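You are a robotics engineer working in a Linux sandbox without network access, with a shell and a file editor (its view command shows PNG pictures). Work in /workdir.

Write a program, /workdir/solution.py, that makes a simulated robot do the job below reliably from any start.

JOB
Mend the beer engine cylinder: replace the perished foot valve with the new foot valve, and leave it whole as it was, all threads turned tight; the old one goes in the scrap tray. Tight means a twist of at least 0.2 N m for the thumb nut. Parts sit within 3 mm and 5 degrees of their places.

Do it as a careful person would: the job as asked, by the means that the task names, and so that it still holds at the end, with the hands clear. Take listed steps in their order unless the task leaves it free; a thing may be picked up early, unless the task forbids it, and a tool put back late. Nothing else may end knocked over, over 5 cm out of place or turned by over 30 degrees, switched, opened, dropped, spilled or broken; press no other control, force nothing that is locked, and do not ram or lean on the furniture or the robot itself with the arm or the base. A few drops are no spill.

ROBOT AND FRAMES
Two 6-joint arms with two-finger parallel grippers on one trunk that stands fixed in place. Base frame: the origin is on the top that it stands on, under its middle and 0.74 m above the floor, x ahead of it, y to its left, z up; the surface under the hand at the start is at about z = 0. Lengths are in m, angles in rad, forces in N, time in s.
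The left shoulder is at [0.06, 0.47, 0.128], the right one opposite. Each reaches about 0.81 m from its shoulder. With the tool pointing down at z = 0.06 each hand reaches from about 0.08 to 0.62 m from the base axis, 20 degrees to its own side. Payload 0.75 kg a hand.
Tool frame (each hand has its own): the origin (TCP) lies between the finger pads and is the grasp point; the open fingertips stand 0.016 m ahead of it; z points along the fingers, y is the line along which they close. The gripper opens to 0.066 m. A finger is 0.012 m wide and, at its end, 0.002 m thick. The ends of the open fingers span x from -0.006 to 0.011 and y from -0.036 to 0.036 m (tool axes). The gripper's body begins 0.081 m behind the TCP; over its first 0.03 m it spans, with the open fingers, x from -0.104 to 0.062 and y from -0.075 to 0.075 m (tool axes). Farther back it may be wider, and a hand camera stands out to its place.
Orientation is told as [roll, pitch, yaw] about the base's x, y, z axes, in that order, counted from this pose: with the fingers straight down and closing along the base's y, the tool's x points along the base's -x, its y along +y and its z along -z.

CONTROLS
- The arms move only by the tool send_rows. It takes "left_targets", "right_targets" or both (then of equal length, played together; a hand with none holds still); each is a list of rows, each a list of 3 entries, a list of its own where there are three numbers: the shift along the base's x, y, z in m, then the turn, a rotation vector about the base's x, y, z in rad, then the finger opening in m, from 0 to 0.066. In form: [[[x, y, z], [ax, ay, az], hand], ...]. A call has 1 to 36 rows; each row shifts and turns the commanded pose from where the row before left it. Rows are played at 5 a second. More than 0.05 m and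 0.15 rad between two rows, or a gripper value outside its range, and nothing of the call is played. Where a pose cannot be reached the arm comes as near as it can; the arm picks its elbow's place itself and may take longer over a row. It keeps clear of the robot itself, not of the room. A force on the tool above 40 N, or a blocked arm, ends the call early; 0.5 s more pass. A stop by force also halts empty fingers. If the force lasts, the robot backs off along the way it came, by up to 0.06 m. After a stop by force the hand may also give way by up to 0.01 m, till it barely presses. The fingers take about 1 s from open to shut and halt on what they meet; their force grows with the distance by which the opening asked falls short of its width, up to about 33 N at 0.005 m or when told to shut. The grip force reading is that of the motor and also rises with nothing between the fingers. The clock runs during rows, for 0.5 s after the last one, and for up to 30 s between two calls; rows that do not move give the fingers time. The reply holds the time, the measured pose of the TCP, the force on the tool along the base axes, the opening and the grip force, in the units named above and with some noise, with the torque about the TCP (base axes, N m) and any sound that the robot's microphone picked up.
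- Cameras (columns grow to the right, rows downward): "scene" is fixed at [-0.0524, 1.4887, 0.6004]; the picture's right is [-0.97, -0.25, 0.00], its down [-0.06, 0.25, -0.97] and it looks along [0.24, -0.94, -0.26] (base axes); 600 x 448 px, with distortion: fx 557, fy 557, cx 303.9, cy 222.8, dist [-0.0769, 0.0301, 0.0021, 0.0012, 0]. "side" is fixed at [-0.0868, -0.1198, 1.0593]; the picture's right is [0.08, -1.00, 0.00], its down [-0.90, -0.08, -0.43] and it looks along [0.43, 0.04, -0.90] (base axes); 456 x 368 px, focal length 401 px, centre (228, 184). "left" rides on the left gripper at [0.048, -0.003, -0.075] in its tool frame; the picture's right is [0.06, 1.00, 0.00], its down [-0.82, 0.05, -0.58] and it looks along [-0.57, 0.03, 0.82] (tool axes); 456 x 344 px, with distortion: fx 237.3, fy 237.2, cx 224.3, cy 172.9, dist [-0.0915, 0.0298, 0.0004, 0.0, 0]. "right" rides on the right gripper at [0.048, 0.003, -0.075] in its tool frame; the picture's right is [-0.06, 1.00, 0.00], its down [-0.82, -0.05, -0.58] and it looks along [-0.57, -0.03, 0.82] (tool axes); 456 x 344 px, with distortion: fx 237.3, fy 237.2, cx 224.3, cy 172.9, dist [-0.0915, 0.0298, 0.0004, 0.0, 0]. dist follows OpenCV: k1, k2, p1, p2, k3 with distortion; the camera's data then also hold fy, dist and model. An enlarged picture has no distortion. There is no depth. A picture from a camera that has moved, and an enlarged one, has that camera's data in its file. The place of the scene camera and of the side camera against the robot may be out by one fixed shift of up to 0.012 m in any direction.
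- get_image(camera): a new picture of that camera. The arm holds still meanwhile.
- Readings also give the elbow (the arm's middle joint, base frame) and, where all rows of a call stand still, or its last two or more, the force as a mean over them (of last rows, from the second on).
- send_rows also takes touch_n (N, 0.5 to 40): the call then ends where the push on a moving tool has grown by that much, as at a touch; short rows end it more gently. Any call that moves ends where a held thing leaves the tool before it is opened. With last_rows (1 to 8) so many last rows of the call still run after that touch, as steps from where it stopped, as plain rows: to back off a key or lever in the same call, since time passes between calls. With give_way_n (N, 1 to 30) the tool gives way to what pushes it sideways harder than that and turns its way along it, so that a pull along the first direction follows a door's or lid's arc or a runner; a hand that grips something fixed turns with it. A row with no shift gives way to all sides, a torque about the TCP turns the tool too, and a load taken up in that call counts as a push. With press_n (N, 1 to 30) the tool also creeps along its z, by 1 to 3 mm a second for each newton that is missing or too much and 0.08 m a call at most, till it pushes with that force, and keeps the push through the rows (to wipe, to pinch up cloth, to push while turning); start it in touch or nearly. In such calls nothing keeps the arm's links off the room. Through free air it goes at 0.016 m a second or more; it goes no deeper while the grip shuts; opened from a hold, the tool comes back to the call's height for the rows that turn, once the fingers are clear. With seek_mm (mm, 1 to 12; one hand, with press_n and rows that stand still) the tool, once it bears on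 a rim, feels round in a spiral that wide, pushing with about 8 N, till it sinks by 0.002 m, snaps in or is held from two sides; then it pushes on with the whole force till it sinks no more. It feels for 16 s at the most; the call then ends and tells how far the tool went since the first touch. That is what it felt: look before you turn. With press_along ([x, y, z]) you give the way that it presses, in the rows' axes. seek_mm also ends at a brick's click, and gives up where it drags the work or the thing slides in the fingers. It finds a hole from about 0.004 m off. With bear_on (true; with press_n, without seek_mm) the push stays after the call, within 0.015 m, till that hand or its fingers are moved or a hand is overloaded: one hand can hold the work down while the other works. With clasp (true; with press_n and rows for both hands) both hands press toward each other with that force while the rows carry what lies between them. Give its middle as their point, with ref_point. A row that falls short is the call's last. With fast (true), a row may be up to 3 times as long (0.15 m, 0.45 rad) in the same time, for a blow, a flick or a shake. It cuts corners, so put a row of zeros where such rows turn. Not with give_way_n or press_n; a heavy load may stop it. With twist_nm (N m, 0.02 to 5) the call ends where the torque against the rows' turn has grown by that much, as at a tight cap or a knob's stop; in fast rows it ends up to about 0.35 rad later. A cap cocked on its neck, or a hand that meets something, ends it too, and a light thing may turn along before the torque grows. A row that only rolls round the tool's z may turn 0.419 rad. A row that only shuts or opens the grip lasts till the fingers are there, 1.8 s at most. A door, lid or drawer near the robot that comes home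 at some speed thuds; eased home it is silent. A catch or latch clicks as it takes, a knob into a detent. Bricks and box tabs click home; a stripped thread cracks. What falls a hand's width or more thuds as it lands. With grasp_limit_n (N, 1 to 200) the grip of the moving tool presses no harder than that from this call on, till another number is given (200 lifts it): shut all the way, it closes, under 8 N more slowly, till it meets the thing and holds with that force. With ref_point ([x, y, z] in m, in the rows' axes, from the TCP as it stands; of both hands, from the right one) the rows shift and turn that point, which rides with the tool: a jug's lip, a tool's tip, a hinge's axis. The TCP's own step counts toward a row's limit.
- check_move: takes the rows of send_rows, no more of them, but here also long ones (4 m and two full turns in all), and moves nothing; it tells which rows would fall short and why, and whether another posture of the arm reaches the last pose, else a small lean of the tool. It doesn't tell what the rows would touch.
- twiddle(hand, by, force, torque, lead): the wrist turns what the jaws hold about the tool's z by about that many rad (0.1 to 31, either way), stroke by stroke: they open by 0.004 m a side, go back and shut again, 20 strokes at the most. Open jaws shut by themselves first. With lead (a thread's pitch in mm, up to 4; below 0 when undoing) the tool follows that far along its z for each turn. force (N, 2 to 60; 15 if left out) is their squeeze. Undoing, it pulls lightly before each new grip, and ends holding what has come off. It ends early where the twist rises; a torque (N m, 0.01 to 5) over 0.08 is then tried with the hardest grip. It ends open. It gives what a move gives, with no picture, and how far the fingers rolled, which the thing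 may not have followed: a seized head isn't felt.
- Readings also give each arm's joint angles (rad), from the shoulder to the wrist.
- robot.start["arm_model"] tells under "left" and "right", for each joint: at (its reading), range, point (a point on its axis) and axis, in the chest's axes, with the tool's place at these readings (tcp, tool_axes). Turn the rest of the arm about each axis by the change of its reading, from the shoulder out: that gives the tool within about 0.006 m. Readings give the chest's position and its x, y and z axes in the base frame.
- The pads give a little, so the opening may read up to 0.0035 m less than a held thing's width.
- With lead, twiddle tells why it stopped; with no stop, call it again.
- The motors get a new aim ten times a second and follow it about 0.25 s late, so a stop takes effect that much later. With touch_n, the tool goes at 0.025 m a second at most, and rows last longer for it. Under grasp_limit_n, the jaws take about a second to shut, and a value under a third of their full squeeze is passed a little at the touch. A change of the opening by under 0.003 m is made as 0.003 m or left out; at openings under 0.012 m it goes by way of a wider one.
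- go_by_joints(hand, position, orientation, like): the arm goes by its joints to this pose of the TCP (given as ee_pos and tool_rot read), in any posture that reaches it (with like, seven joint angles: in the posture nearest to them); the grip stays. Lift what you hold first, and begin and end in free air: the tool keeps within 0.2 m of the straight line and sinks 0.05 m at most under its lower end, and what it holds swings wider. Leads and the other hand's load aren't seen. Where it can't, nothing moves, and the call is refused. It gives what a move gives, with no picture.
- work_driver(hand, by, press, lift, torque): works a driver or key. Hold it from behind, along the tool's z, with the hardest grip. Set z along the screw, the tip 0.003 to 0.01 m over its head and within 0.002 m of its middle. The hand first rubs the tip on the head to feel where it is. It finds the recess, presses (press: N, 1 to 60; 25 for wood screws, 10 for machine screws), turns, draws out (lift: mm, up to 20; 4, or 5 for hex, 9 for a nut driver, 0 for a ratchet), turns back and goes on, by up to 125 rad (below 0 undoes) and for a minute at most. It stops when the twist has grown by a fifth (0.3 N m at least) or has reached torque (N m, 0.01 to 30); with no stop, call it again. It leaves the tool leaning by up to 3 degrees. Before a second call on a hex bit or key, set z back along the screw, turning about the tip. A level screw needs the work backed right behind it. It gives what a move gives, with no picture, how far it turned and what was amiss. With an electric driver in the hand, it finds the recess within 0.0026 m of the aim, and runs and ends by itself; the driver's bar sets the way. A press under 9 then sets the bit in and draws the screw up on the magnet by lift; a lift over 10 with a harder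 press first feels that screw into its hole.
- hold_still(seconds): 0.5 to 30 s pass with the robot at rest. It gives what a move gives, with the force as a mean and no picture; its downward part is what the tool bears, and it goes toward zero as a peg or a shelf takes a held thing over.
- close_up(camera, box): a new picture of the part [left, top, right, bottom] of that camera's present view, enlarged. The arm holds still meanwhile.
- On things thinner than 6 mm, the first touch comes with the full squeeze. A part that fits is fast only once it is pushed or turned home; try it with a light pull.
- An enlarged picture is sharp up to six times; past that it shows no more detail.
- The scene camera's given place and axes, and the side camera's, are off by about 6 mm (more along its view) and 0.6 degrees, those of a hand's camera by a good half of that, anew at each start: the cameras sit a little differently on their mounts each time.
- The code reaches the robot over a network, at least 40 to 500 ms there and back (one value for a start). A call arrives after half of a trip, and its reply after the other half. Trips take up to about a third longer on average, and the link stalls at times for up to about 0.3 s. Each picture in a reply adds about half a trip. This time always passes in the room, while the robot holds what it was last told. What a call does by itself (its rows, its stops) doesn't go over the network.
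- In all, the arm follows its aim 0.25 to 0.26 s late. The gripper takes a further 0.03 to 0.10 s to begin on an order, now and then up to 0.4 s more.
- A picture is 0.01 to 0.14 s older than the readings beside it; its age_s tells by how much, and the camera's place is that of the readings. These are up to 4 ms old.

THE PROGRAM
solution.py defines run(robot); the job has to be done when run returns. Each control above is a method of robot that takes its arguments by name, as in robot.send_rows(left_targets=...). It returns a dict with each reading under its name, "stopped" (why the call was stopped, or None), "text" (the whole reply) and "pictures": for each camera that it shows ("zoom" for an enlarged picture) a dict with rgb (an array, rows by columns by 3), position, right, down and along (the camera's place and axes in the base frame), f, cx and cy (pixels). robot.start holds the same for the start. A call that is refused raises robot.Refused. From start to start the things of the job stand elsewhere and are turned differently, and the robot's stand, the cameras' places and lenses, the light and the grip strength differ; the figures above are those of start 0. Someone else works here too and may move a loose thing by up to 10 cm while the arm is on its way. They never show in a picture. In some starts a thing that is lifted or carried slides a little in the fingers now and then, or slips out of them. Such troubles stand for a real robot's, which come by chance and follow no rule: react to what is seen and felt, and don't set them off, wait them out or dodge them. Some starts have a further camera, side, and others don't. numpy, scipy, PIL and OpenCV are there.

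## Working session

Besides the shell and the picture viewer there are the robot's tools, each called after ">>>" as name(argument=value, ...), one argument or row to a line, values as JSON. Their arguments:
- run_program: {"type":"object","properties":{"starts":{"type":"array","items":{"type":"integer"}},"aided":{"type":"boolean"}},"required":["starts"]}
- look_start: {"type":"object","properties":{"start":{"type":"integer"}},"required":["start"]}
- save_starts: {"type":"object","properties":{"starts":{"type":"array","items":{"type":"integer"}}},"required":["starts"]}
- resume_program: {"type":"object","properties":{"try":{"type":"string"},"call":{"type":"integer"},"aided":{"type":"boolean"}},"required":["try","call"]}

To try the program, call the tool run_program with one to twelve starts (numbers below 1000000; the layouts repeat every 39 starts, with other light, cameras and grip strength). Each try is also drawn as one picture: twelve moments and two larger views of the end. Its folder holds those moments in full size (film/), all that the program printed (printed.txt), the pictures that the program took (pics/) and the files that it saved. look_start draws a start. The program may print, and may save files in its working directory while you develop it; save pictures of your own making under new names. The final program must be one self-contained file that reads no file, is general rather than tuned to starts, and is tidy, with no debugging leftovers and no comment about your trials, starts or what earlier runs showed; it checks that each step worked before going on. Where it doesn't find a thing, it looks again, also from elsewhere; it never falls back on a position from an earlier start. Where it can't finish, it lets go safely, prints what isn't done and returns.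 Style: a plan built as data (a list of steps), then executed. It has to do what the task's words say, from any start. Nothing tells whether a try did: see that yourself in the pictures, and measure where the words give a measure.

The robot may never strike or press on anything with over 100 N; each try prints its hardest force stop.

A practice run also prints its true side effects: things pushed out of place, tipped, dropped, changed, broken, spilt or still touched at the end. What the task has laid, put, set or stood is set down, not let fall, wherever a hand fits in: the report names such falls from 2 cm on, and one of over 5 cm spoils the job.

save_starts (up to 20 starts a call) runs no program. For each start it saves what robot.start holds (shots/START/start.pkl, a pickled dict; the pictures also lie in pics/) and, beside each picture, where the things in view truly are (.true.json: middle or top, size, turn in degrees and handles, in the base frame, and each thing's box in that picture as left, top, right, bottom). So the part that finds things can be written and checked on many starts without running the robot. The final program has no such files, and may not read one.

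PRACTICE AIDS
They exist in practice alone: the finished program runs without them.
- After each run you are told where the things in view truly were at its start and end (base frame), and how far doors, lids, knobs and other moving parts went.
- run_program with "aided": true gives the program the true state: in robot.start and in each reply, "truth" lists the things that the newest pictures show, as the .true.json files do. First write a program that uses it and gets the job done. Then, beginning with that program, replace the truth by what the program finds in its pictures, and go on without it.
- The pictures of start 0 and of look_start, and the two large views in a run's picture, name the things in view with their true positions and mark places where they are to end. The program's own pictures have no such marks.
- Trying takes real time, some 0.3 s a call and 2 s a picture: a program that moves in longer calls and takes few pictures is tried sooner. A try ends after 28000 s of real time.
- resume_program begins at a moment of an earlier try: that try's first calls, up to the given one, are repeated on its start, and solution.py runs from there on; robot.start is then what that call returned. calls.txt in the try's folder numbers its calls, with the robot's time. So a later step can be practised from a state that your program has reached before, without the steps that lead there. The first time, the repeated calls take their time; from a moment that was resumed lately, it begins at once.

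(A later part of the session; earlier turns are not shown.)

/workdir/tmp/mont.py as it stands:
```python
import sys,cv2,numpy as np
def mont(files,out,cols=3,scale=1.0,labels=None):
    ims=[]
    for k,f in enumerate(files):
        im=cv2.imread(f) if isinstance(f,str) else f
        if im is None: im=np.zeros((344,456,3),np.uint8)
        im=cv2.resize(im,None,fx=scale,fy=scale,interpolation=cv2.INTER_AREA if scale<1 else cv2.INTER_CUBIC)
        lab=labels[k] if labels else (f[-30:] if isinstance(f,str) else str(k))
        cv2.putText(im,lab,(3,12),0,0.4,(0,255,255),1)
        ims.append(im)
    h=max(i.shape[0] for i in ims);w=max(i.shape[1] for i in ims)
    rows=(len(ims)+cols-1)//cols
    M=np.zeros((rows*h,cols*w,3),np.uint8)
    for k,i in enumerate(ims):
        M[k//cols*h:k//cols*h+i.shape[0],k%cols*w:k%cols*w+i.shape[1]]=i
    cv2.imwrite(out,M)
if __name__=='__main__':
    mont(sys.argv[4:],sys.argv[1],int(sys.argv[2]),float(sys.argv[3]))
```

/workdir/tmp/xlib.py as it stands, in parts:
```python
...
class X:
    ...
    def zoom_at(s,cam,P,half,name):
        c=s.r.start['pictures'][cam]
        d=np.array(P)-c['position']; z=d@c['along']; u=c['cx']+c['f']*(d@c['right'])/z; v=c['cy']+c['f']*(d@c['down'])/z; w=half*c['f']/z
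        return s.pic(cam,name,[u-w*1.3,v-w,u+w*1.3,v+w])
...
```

View /workdir/tmp/m.png

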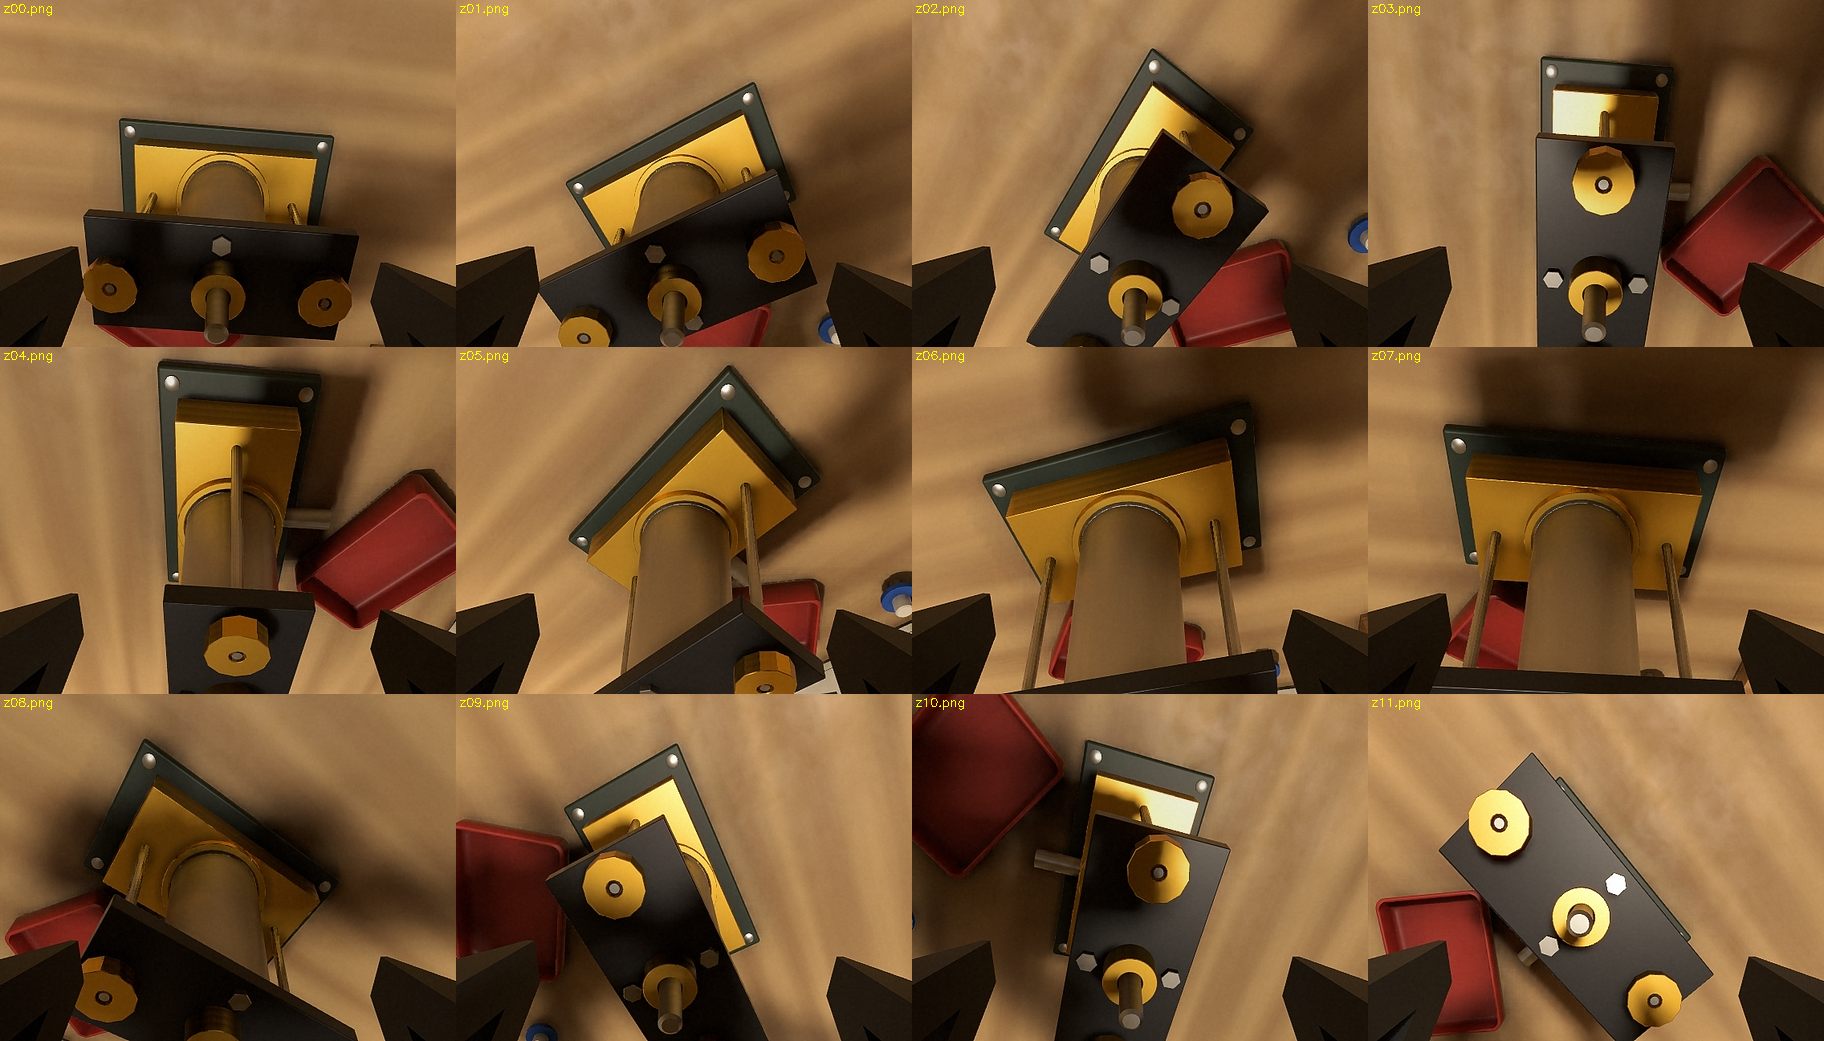

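```bash
mkdir -p /workdir/src; cd /workdir; cat > src/a_geom.py <<'E'
import cv2
import numpy as np
from scipy.ndimage import map_coordinates
from scipy.spatial import ConvexHull
from scipy.spatial.transform import Rotation

# ---------------------------------------------------------------- poses

UP = np.array([0.0, 0.0, 1.0])
TOOL_DOWN = np.diag([-1.0, 1.0, -1.0])
DEG = np.pi / 180


def rot(vector):
    return Rotation.from_rotvec(vector).as_matrix()


def rotvec(matrix):
    return Rotation.from_matrix(matrix[:3, :3]).as_rotvec()


def pose(place=(0, 0, 0), axes=None):
    out = np.eye(4)
    out[:3, 3] = place
    if axes is not None:
        out[:3, :3] = axes
    return out


def inv(T):
    return pose(-T[:3, :3].T @ T[:3, 3], T[:3, :3].T)


def apply(T, points):
    return np.asarray(points) @ T[:3, :3].T + T[:3, 3]


def unit(v):
    return v / np.maximum(np.linalg.norm(v, axis=-1, keepdims=True), 1e-12)


def wrap(angle):
    return (angle + np.pi) % (2 * np.pi) - np.pi


def standing(x, y, z=0.0, yaw=0.0):
    return pose((x, y, z), rot(UP * yaw))


def yaw_of(T):
    return np.arctan2(T[1, 0], T[0, 0])


def tilt_of(T):
    return np.arccos(np.clip(T[2, 2], -1, 1))


def nudged(T, step):
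    """T shifted by step[:3] and turned by step[3:], both in its own axes."""
    return T @ pose(step[:3], rot(step[3:]))


def step_between(A, B):
    D = inv(A) @ B
    return np.r_[D[:3, 3], rotvec(D)]


def skew(v):
    return np.array([[0, -v[2], v[1]], [v[2], 0, -v[0]], [-v[1], v[0], 0]])


def adjoint(T):
    """Maps a small step in the axes of T's child frame to one in its parent's."""
    R = T[:3, :3]
    return np.block([[R, skew(T[:3, 3]) @ R], [np.zeros((3, 3)), R]])


# ---------------------------------------------------------------- solids


class Round:
    """A cylinder along z, with a bore if it has one."""

    def __init__(self, radius, z0, z1, bore=0.0, at=(0.0, 0.0), drawn="tbs"):
        self.radius, self.z0, self.z1, self.bore = radius, z0, z1, bore
        self.at, self.drawn = np.array(at, float), drawn

    def edges(self, eye, gap):
        out = []
        rims = {"t": (self.radius, self.z1), "b": (self.radius, self.z0),
                "i": (self.bore, self.z1), "u": (self.bore, self.z0)}
        for key, (r, z) in rims.items():
            if key in self.drawn:
                a = np.linspace(0, 2 * np.pi, max(16, int(2 * np.pi * r / gap)), endpoint=False)
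                c, s = np.cos(a), np.sin(a)
                out.append((np.c_[self.at[0] + r * c, self.at[1] + r * s, 0 * a + z], np.c_[-s, c, 0 * a]))
        to_eye = eye[:2] - self.at
        if "s" in self.drawn and np.hypot(*to_eye) > 1.3 * self.radius:
            for side in (-1, 1):
                a = np.arctan2(to_eye[1], to_eye[0]) + side * np.arccos(self.radius / np.hypot(*to_eye))
                foot = self.at + self.radius * np.array([np.cos(a), np.sin(a)])
                out.append(segment(np.r_[foot, self.z0], np.r_[foot, self.z1], gap))
        return out

    def within(self, radius, start, ray):
        o, d = start[:, :2] - self.at, ray[:, :2]
        a = np.maximum((d * d).sum(1), 1e-14)
        b = (o * d).sum(1) / a
        root = np.sqrt(np.maximum(b * b - ((o * o).sum(1) - radius ** 2) / a, 0))
        return -b - root, -b + root

    def blocks(self, start, ray, inset):
        dz = np.where(np.abs(ray[:, 2]) < 1e-9, 1e-9, ray[:, 2])
        ta, tb = (self.z0 + inset - start[:, 2]) / dz, (self.z1 - inset - start[:, 2]) / dz
        lo, hi = self.within(self.radius - inset, start, ray)
        lo = np.maximum(np.maximum(lo, np.minimum(ta, tb)), 0)
        hi = np.minimum(np.minimum(hi, np.maximum(ta, tb)), 1)
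        hit = hi > lo + 1e-9
        if self.bore:
            a, b = self.within(self.bore + inset, start, ray)
            hit &= (a > lo) | (b < hi)
        return hit


class Convex:
    """The convex hull of some corners; lines are the pairs of corners that show as edges."""

    def __init__(self, corners, lines=()):
        self.corners, self.lines = np.array(corners, float), lines
        self.planes = np.unique(ConvexHull(self.corners).equations.round(7), axis=0)

    def edges(self, eye, gap):
        return [segment(self.corners[a], self.corners[b], gap) for a, b in self.lines]

    def blocks(self, start, ray, inset):
        height = start @ self.planes[:, :3].T + self.planes[:, 3] + inset
        rate = ray @ self.planes[:, :3].T
        rate = np.where(np.abs(rate) < 1e-12, 1e-12, rate)
        t = -height / rate
        return np.where(rate > 0, t, 1).min(1).clip(None, 1) > np.where(rate < 0, t, 0).max(1).clip(0, None)


def segment(a, b, gap):
    n = max(2, int(np.linalg.norm(b - a) / gap))
    return a + (b - a) * ((np.arange(n) + 0.5) / n)[:, None], np.tile(unit(b - a), (n, 1))


def block(half_x, half_y, z0, z1, drawn="tbs"):
    corners = [(sx * half_x, sy * half_y, z) for z in (z0, z1) for sx, sy in ((1, 1), (-1, 1), (-1, -1), (1, -1))]
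    lines = {"b": [(i, (i + 1) % 4) for i in range(4)], "t": [(4 + i, 4 + (i + 1) % 4) for i in range(4)],
             "s": [(i, i + 4) for i in range(4)]}
    return Convex(corners, [line for key in drawn for line in lines[key]])


def hidden(points, eye, bodies, inset):
    """Which points lie behind one of the bodies, each a list of solids with its pose."""
    out = np.zeros(len(points), bool)
    for solids, T in bodies:
        back = inv(T)
        start = apply(back, points)
        ray = apply(back, eye) - start
        for solid in solids:
            out |= solid.blocks(start, ray, inset)
    return out
E
cat > src/b_view.py <<'E'


# ---------------------------------------------------------------- pictures


class View:
    """A picture with its lens; places are given in the camera's own axes."""

    def __init__(self, picture):
        self.rgb = np.asarray(picture["rgb"])
        self.height, self.width = self.rgb.shape[:2]
        self.f = np.array([picture["f"], picture.get("fy", picture["f"])], float)
        self.centre = np.array([picture["cx"], picture["cy"]], float)
        self.dist = np.array(picture.get("dist", np.zeros(5)), float)
        self.told = pose(picture["position"], Rotation.from_matrix(
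            np.array([picture["right"], picture["down"], picture["along"]]).T).as_matrix())
        self.slopes = {}

    def project(self, points):
        points = np.atleast_2d(points)
        xy = points[:, :2] / np.maximum(points[:, 2:], 1e-3)
        if self.dist.any():
            k1, k2, p1, p2, k3 = self.dist
            x, y = xy.T
            r = np.minimum(x * x + y * y, 2.5)
            gain = 1 + r * (k1 + r * (k2 + r * k3))
            xy = np.c_[x * gain + 2 * p1 * x * y + p2 * (r + 2 * x * x), y * gain + p1 * (r + 2 * y * y) + 2 * p2 * x * y]
        return xy * self.f + self.centre - 0.5

    def rays(self, pixels):
        xy = (np.atleast_2d(pixels) + 0.5 - self.centre) / self.f
        if self.dist.any():
            xy = cv2.undistortPoints(xy.reshape(-1, 1, 2).astype(float), np.eye(3), self.dist).reshape(-1, 2)
        return unit(np.c_[xy, np.ones(len(xy))])

    def inside(self, pixels, margin=3):
        return ((pixels >= margin) & (pixels <= (self.width - 1 - margin, self.height - 1 - margin))).all(-1)

    def slope(self, blur):
        """The change of each colour's logarithm along the columns and the rows."""
        if blur not in self.slopes:
            smooth = np.log(cv2.GaussianBlur(self.rgb.astype(np.float32), (0, 0), blur) + 14)
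            self.slopes[blur] = np.dstack([cv2.Sobel(smooth, cv2.CV_32F, 1, 0), cv2.Sobel(smooth, cv2.CV_32F, 0, 1)]) * (blur / 8)
        return self.slopes[blur]

    def contrast(self, pixels, normals, blur):
        """How strong an edge runs through each pixel, across its normal; edges that run otherwise count less."""
        slope = self.slope(blur)
        u, v = (np.ascontiguousarray(pixels[..., k], np.float32) for k in (0, 1))
        gx, gy = (cv2.remap(slope[..., k:k + 3], u, v, cv2.INTER_LINEAR) for k in (0, 3))
        nx, ny = normals[..., 0, None], normals[..., 1, None]
        across, along = ((gx * nx + gy * ny) ** 2).sum(-1), ((gy * nx - gx * ny) ** 2).sum(-1)
        return np.sqrt(across) * (across / (across + along + 1e-12)) ** 2


def outline(view, solids, T, others=(), gap_px=4.0):
    """The edge points of a part at T that the camera can see, with their tangents, in the part's axes."""
    eye = inv(T)[:3, 3]
    gap = gap_px * max(np.linalg.norm(eye), 0.05) / view.f[0]
    pieces = [piece for solid in solids for piece in solid.edges(eye, gap)]
    points, tangents = (np.vstack([piece[k] for piece in pieces]) for k in (0, 1))
    seen = apply(T, points)
    keep = (seen[:, 2] > 0.02) & view.inside(view.project(seen), 1)
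    keep &= np.linalg.norm(np.cross(unit(points - eye), tangents), axis=1) > np.random.default_rng(0).random(len(points))
    points, tangents, seen = points[keep], tangents[keep], seen[keep]
    keep = ~hidden(seen, np.zeros(3), [(solids, T)], 0.00012) & ~hidden(seen, np.zeros(3), others, 0.00012)
    return points[keep], tangents[keep]


def drawn(view, points, tangents, T):
    pixels = view.project(apply(T, points))
    along = unit(view.project(apply(T, points + 1e-4 * tangents)) - pixels)
    return pixels, along[:, ::-1] * (1, -1)


def leverage(view, points, normals, T):
    """Pixels that each edge point moves along its normal for a small step of the part."""
    here = view.project(apply(T, points))
    return np.stack([((view.project(apply(nudged(T, 1e-5 * e), points)) - here) * normals).sum(1) / 1e-5
                     for e in np.eye(6)], 1)


def nearest_edges(view, pixels, normals, reach, blur):
    """For each point, how far along its normal the likeliest edge lies and how clear that edge is (0 to 1)."""
    offsets = np.arange(-reach - 1, reach + 1.01, 0.5)
    profile = view.contrast(pixels[:, None] + offsets[None, :, None] * normals[:, None], normals[:, None], blur)
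    mid = profile[:, 1:-1]
    peak = (mid > profile[:, :-2]) & (mid >= profile[:, 2:])
    clear = mid ** 2 / (mid ** 2 + 0.035 ** 2)
    merit = peak * clear * mid ** 0.3 * np.exp(-0.5 * (offsets[1:-1] / (0.6 * reach)) ** 2)
    rows, best = np.arange(len(pixels)), merit.argmax(1)
    a, b, c = (profile[rows, best + k] for k in range(3))
    shift = offsets[best + 1] + 0.25 * (a - c) / np.minimum(a - 2 * b + c, -1e-9)
    found = merit[rows, best] > 0
    return np.where(found, shift, 0), clear[rows, best] * found


class Fit:
    """A part's pose in the camera's axes, what the picture tells of it, and the share of its edges that were met."""

    def __init__(self, T, info, share, count):
        self.T, self.info, self.share, self.count = T, info, share, count


def refine(view, solids, T, prior, spread, others=(), reaches=(6, 4, 3, 2, 1.5, 1.5)):
    """Pull a part's edges onto the picture's; prior and its covariance spread hold what the picture leaves open."""
    stiff = np.linalg.inv(spread)
    info, share, count = np.zeros((6, 6)), 0.0, 0
    for reach in reaches:
        points, tangents = outline(view, solids, T, others)
        if len(points) < 12:
            return Fit(T, np.zeros((6, 6)), 0.0, len(points))
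        pixels, normals = drawn(view, points, tangents, T)
        shift, clear = nearest_edges(view, pixels, normals, reach, 1.3 if reach > 3 else 0.8)
        J = leverage(view, points, normals, T)
        off, step = step_between(T, prior), np.zeros(6)
        worth = min(1.0, 60 / len(points)) / 0.5 ** 2
        for width in (reach * 0.7, reach * 0.45, reach * 0.33, reach * 0.33):
            weight = clear * worth / (1 + ((shift - J @ step) / width) ** 2) ** 2
            info = J.T @ (J * weight[:, None])
            step = np.linalg.solve(info + stiff, J.T @ (weight * shift) + stiff @ off)
        T = nudged(T, step)
        share = float((clear * np.exp(-0.5 * ((shift - J @ step) / 0.8) ** 2)).mean())
        count = len(points)
    return Fit(T, info, share, count)


def slide(view, solids, T, reach, others=(), keep=3):
    """The best few turns of the camera, by up to reach pixels, that lay the part's edges on the picture's."""
    points, tangents = outline(view, solids, T, others, 7.0)
    if len(points) < 12:
        return []
    pixels, normals = drawn(view, points, tangents, T)
    blur = 2.0 if reach > 12 else 1.3
    grid = np.arange(-np.ceil(reach / 2), np.ceil(reach / 2) + 1) * 2
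    shifts = np.stack(np.meshgrid(grid, grid), -1).reshape(-1, 2)
    strength = view.contrast(pixels[:, None] + shifts[None], normals[:, None], blur)
    score = (strength ** 2 / (strength ** 2 + 0.05 ** 2)).mean(0).reshape(len(grid), -1).astype(np.float32)
    tops = np.flatnonzero(score >= cv2.dilate(score, np.ones((5, 5))))
    middle = pixels.mean(0)
    out = []
    for k in tops[np.argsort(-score.ravel()[tops])][:keep]:
        turn = np.cross(view.rays(middle)[0], view.rays(middle + shifts[k])[0])
        out.append((pose(axes=rot(turn)) @ T, float(score.ravel()[k])))
    return out
E
cat > tmp/vis.py <<'E'
import pickle,sys,glob
sys.path.insert(0,'/workdir/tmp')
from mont import mont
def overlay(view,items,others=(),scale=2):
    im=cv2.resize(np.ascontiguousarray(view.rgb[:,:,::-1]),None,fx=scale,fy=scale,interpolation=cv2.INTER_CUBIC)
    for k,(solids,T) in enumerate(items):
        P,t=outline(view,solids,T,list(others)+[it for j,it in enumerate(items) if j!=k])
        for u in view.project(apply(T,P)):
            cv2.circle(im,tuple(((u+0.5)*scale-0.5).round().astype(int)),1,[(0,255,0),(255,0,255),(255,255,0),(0,0,255)][k%4],-1)
    return im
np.set_printoptions(precision=4,suppress=True,linewidth=170)
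E
cat > tmp/t1.py <<'E'
exec(open('src/a_geom.py').read()+open('src/b_view.py').read()+open('tmp/vis.py').read())
def model(d):
    return [block(d['px'],d['py'],0,d['pz'],'t'),block(d['bx'],d['by'],d['pz'],0.034,'ts'),Round(d['rr'],0.034,d['rz'],0.029,drawn='t'),
      Round(0.028,0.04,0.155,drawn='s'),block(0.029,0.063,0.155,0.165),Round(d['br'],0.165,0.181,drawn='t'),Round(d['pr'],0.181,0.211,drawn='s')]+\
      [Round(d['nr'],0.165,0.179,at=(0,y),drawn='t') for y in(-.05,.05)]+[Round(0.003,0.034,0.155,at=(0,y),drawn='s') for y in(-.05,.05)]
d=dict(px=0.042,py=0.075,pz=0.008,bx=0.032,by=0.063,rr=0.033,rz=0.038,br=0.012,pr=0.005,nr=0.0128)
ims=[]
for k in (0,2,4,6,8,10):
    D=pickle.load(open(f'runs/005_start0/z{k:02d}.pkl','rb')); v=View(D['pic'])
    W=standing(0.3,0.1617,0,-4*DEG); T=inv(v.told)@W
    M=model(d); sp=np.diag([.01,.01,.01,.1,.1,.1])**2
    f=max((refine(v,M,T1,T,sp,reaches=(10,10,6,6,4,3,2,2)) for T1,s in slide(v,M,T,50)),key=lambda f:f.share)
    print(k,f.share,f.count,step_between(v.told,W@inv(f.T)))
    ims.append(overlay(v,[(M,f.T)],scale=1.4))
mont(ims,'tmp/m.png',3)
E
time python3 tmp/t1.py
```

```text
0 0.6126868047889489 418 [ 0.0065 -0.0036 -0.0069  0.0043 -0.0377  0.0484]
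2 0.61634291803113 370 [ 0.0034 -0.0061 -0.0083 -0.0141 -0.047   0.0487]
4 0.6151849455358862 374 [-0.0001 -0.003  -0.0066 -0.0233 -0.0285  0.0529]
6 0.7332987555959025 451 [ 0.0049 -0.004  -0.0054  0.0045 -0.0261  0.0437]
8 0.5809114843349034 436 [ 0.0052  0.0001 -0.0044  0.0117 -0.0222  0.0476]
10 0.7296928661034497 341 [-0.0033 -0.0029 -0.0049 -0.0194  0.0017  0.078 ]
real	0m1.863s
user	0m1.829s
sys	0m0.161s
```

View /workdir/tmp/m.png

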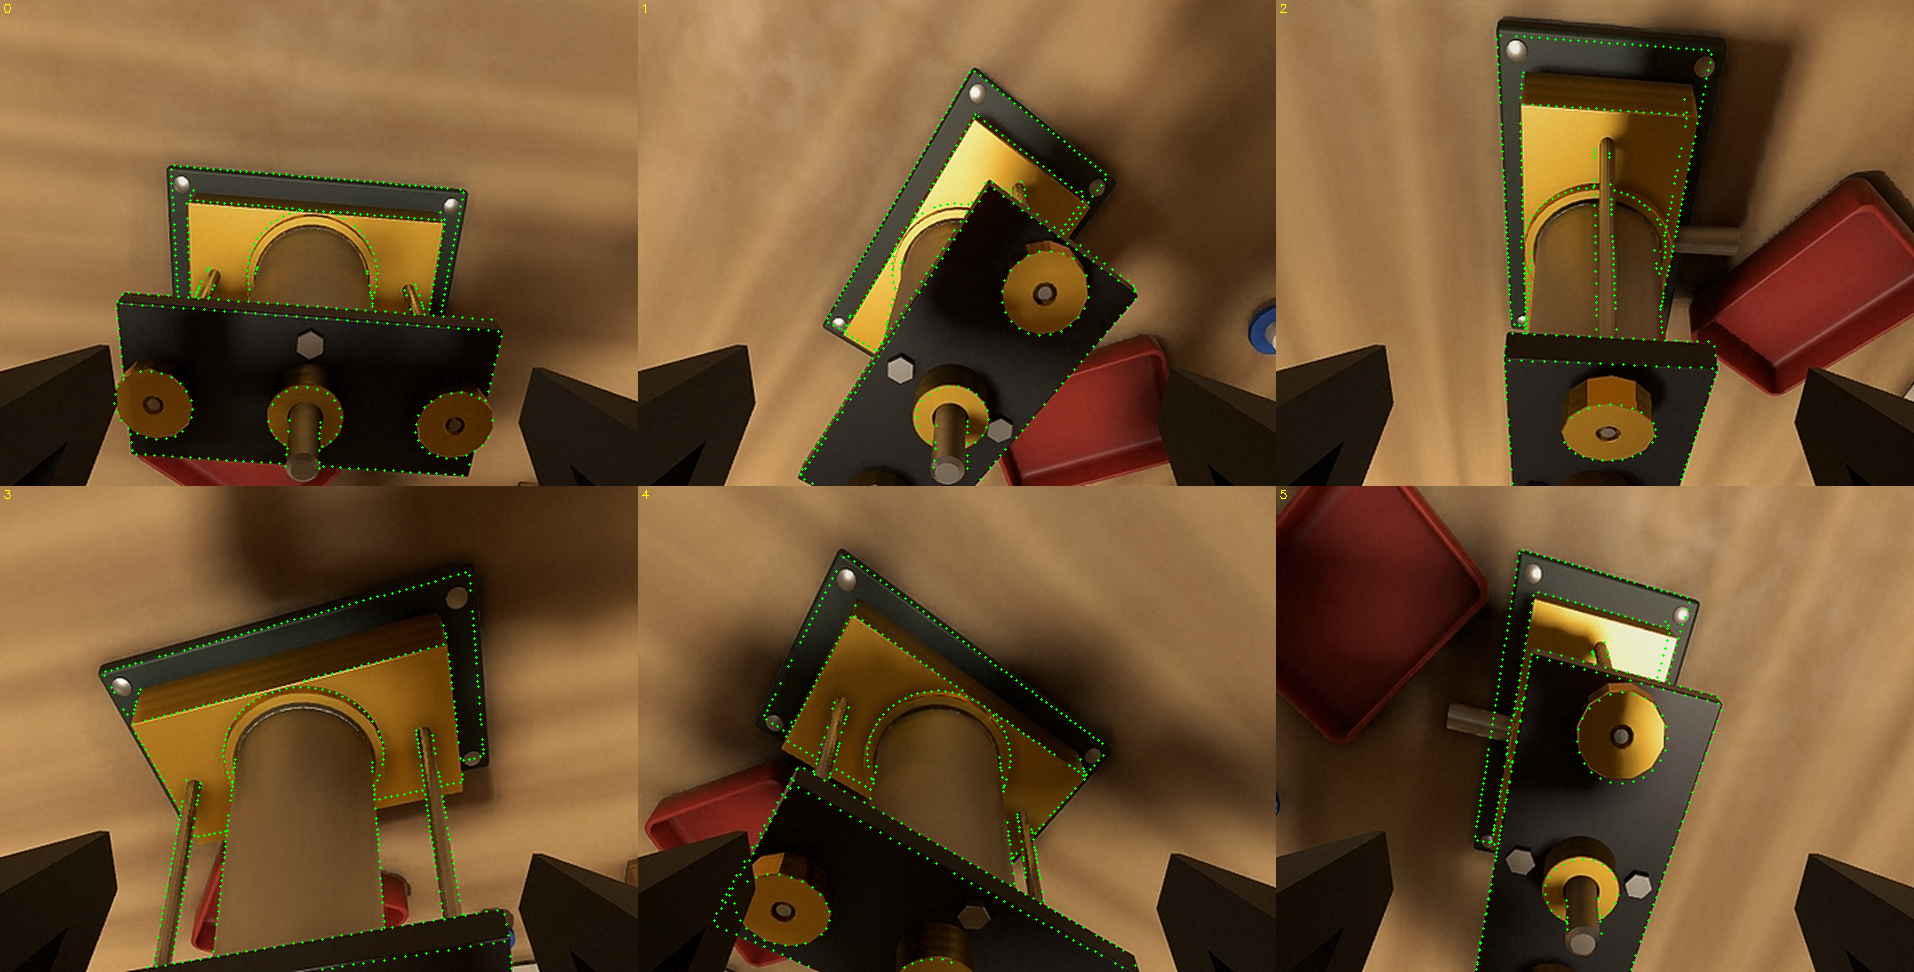

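```bash
cd /workdir; cat > tmp/dims.py <<'E'
def score(v,M,T,others=()):
    P,t=outline(v,M,T,others,3.0)
    if len(P)==0: return 0,0
    px,n=drawn(v,P,t,T); s=v.contrast(px[:,None],n[:,None],0.8)[:,0]
    return (s/(s+0.1)).sum(),len(P)
def tune(model,d,data,keys,span=0.004,n=17,base=0.2):
    for k in keys:
        vals=d[k]+np.linspace(-span,span,n); sc=[]
        for val in vals:
            M=model({**d,k:val}); r=np.array([score(v,M,T,o) for v,T,o in data]).sum(0); sc.append(r[0]-base*r[1])
        d[k]=round(float(vals[np.argmax(sc)]),5)
    return d
E
cat > tmp/t2.py <<'E'
exec(open('src/a_geom.py').read()+open('src/b_view.py').read()+open('tmp/vis.py').read()+open('tmp/dims.py').read())
def model(d):
    return [block(d['px'],d['py'],0,d['pz'],'tb'),block(d['bx'],d['by'],d['pz'],d['bz'],'tbs'),Round(d['rr'],0.034,d['rz'],0.029,drawn='t'),
      Round(0.028,0.04,0.155,drawn='s'),block(0.029,0.063,0.155,0.165),Round(d['br'],0.165,0.181,drawn='t'),Round(d['pr'],0.181,0.211,drawn='s')]+\
      [Round(d['nr'],0.165,0.179,at=(0,y),drawn='t') for y in(-.05,.05)]+[Round(d['tr'],0.034,0.155,at=(0,y),drawn='s') for y in(-.05,.05)]+\
      [Round(d['sr'],d['pz'],d['pz']+0.0003,at=(a*d['sx'],b*d['sy']),drawn='t') for a in(-1,1) for b in (-1,1)]
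d=dict(px=0.044,py=0.079,pz=0.008,bx=0.034,by=0.065,bz=0.034,rr=0.033,rz=0.038,br=0.012,pr=0.005,nr=0.0128,tr=0.003,sr=0.004,sx=0.037,sy=0.072)
fing=[([Convex([(x,s*y,z) for x,y,z in [(-.008,.032,.018),(.008,.032,.018),(-.008,.036,.018),(.008,.036,.018),(-.03,.032,-.05),(.03,.032,-.05),(-.03,.062,-.05),(.03,.062,-.05)]]) for s in(-1,1)],None)]
data=[]
for st,W in ((0,standing(0.3,0.1617,0,-4*DEG)),(3,standing(0.295,0.186,0,6*DEG)),(24,standing(0.303,0.187,0,-1*DEG))):
  for k in range(11):
    D=pickle.load(open(f'runs/005_start{st}/z{k:02d}.pkl','rb')); v=View(D['pic'])
    tool=pose(D['last']['left_ee_pos'],Rotation.from_euler('xyz',D['last']['left_tool_rot']).as_matrix()@TOOL_DOWN)
    o=[(fing[0][0],inv(v.told)@tool)]
    T=inv(v.told)@W
    M=model(d); sp=np.diag([.02,.02,.02,.1,.1,.1])**2
    f=max((refine(v,M,T1,T,sp,o,reaches=(10,10,6,6,4,3,2,2)) for T1,s in slide(v,M,T,50,o)),key=lambda f:f.share)
    data.append([v,f.T,o])
for span in (0.004,0.002,0.001,0.0008):
    tune(model,d,data[::2],list(d),span,11); M=model(d); sh=[]
    for e in data:
        f=refine(e[0],M,e[1],e[1],sp,e[2]); e[1]=f.T; sh.append(f.share)
    print(d,np.round(sh,2))
mont([overlay(v,[(M,T)],o,scale=1.4) for v,T,o in data[4::5]],'tmp/m.png',3)
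E
time python3 tmp/t2.py
```

```text
{'px': 0.044, 'py': 0.079, 'pz': 0.008, 'bx': 0.034, 'by': 0.0642, 'bz': 0.034, 'rr': 0.029, 'rz': 0.038, 'br': 0.0128, 'pr': 0.005, 'nr': 0.0128, 'tr': 0.003, 'sr': 0.004, 'sx': 0.037, 'sy': 0.0712} [0.75 0.73 0.7  0.78 0.73 0.67 0.66 0.61 0.66 0.62 0.75 0.71 0.7  0.59 0.74 0.68 0.65 0.61 0.62 0.67 0.63 0.76 0.7  0.71 0.73 0.74 0.74 0.66 0.63 0.59 0.62 0.62 0.77]
{'px': 0.044, 'py': 0.079, 'pz': 0.0076, 'bx': 0.034, 'by': 0.0638, 'bz': 0.034, 'rr': 0.0294, 'rz': 0.0384, 'br': 0.0128, 'pr': 0.005, 'nr': 0.0128, 'tr': 0.0026, 'sr': 0.004, 'sx': 0.0374, 'sy': 0.0708} [0.76 0.75 0.74 0.77 0.72 0.7  0.65 0.6  0.68 0.65 0.76 0.71 0.7  0.62 0.75 0.69 0.66 0.59 0.63 0.64 0.64 0.77 0.7  0.73 0.75 0.75 0.7  0.68 0.61 0.57 0.68 0.64 0.78]
{'px': 0.044, 'py': 0.0788, 'pz': 0.0072, 'bx': 0.034, 'by': 0.0636, 'bz': 0.0336, 'rr': 0.0294, 'rz': 0.0382, 'br': 0.0126, 'pr': 0.0048, 'nr': 0.0128, 'tr': 0.0028, 'sr': 0.004, 'sx': 0.0374, 'sy': 0.0706} [0.77 0.77 0.76 0.79 0.73 0.72 0.68 0.59 0.68 0.65 0.79 0.72 0.72 0.72 0.76 0.7  0.66 0.65 0.63 0.64 0.65 0.77 0.72 0.74 0.77 0.77 0.72 0.69 0.62 0.59 0.69 0.63 0.79]
{'px': 0.04416, 'py': 0.07848, 'pz': 0.0072, 'bx': 0.03384, 'by': 0.06344, 'bz': 0.0336, 'rr': 0.02956, 'rz': 0.03868, 'br': 0.0126, 'pr': 0.0048, 'nr': 0.0128, 'tr': 0.00296, 'sr': 0.00384, 'sx': 0.03724, 'sy': 0.07044} [0.82 0.8  0.71 0.77 0.69 0.75 0.71 0.61 0.7  0.69 0.79 0.76 0.74 0.63 0.73 0.7  0.69 0.68 0.7  0.69 0.71 0.77 0.78 0.77 0.73 0.77 0.7  0.72 0.68 0.62 0.71 0.67 0.79]
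real	1m27.741s
user	1m27.238s
sys	0m0.992s
```

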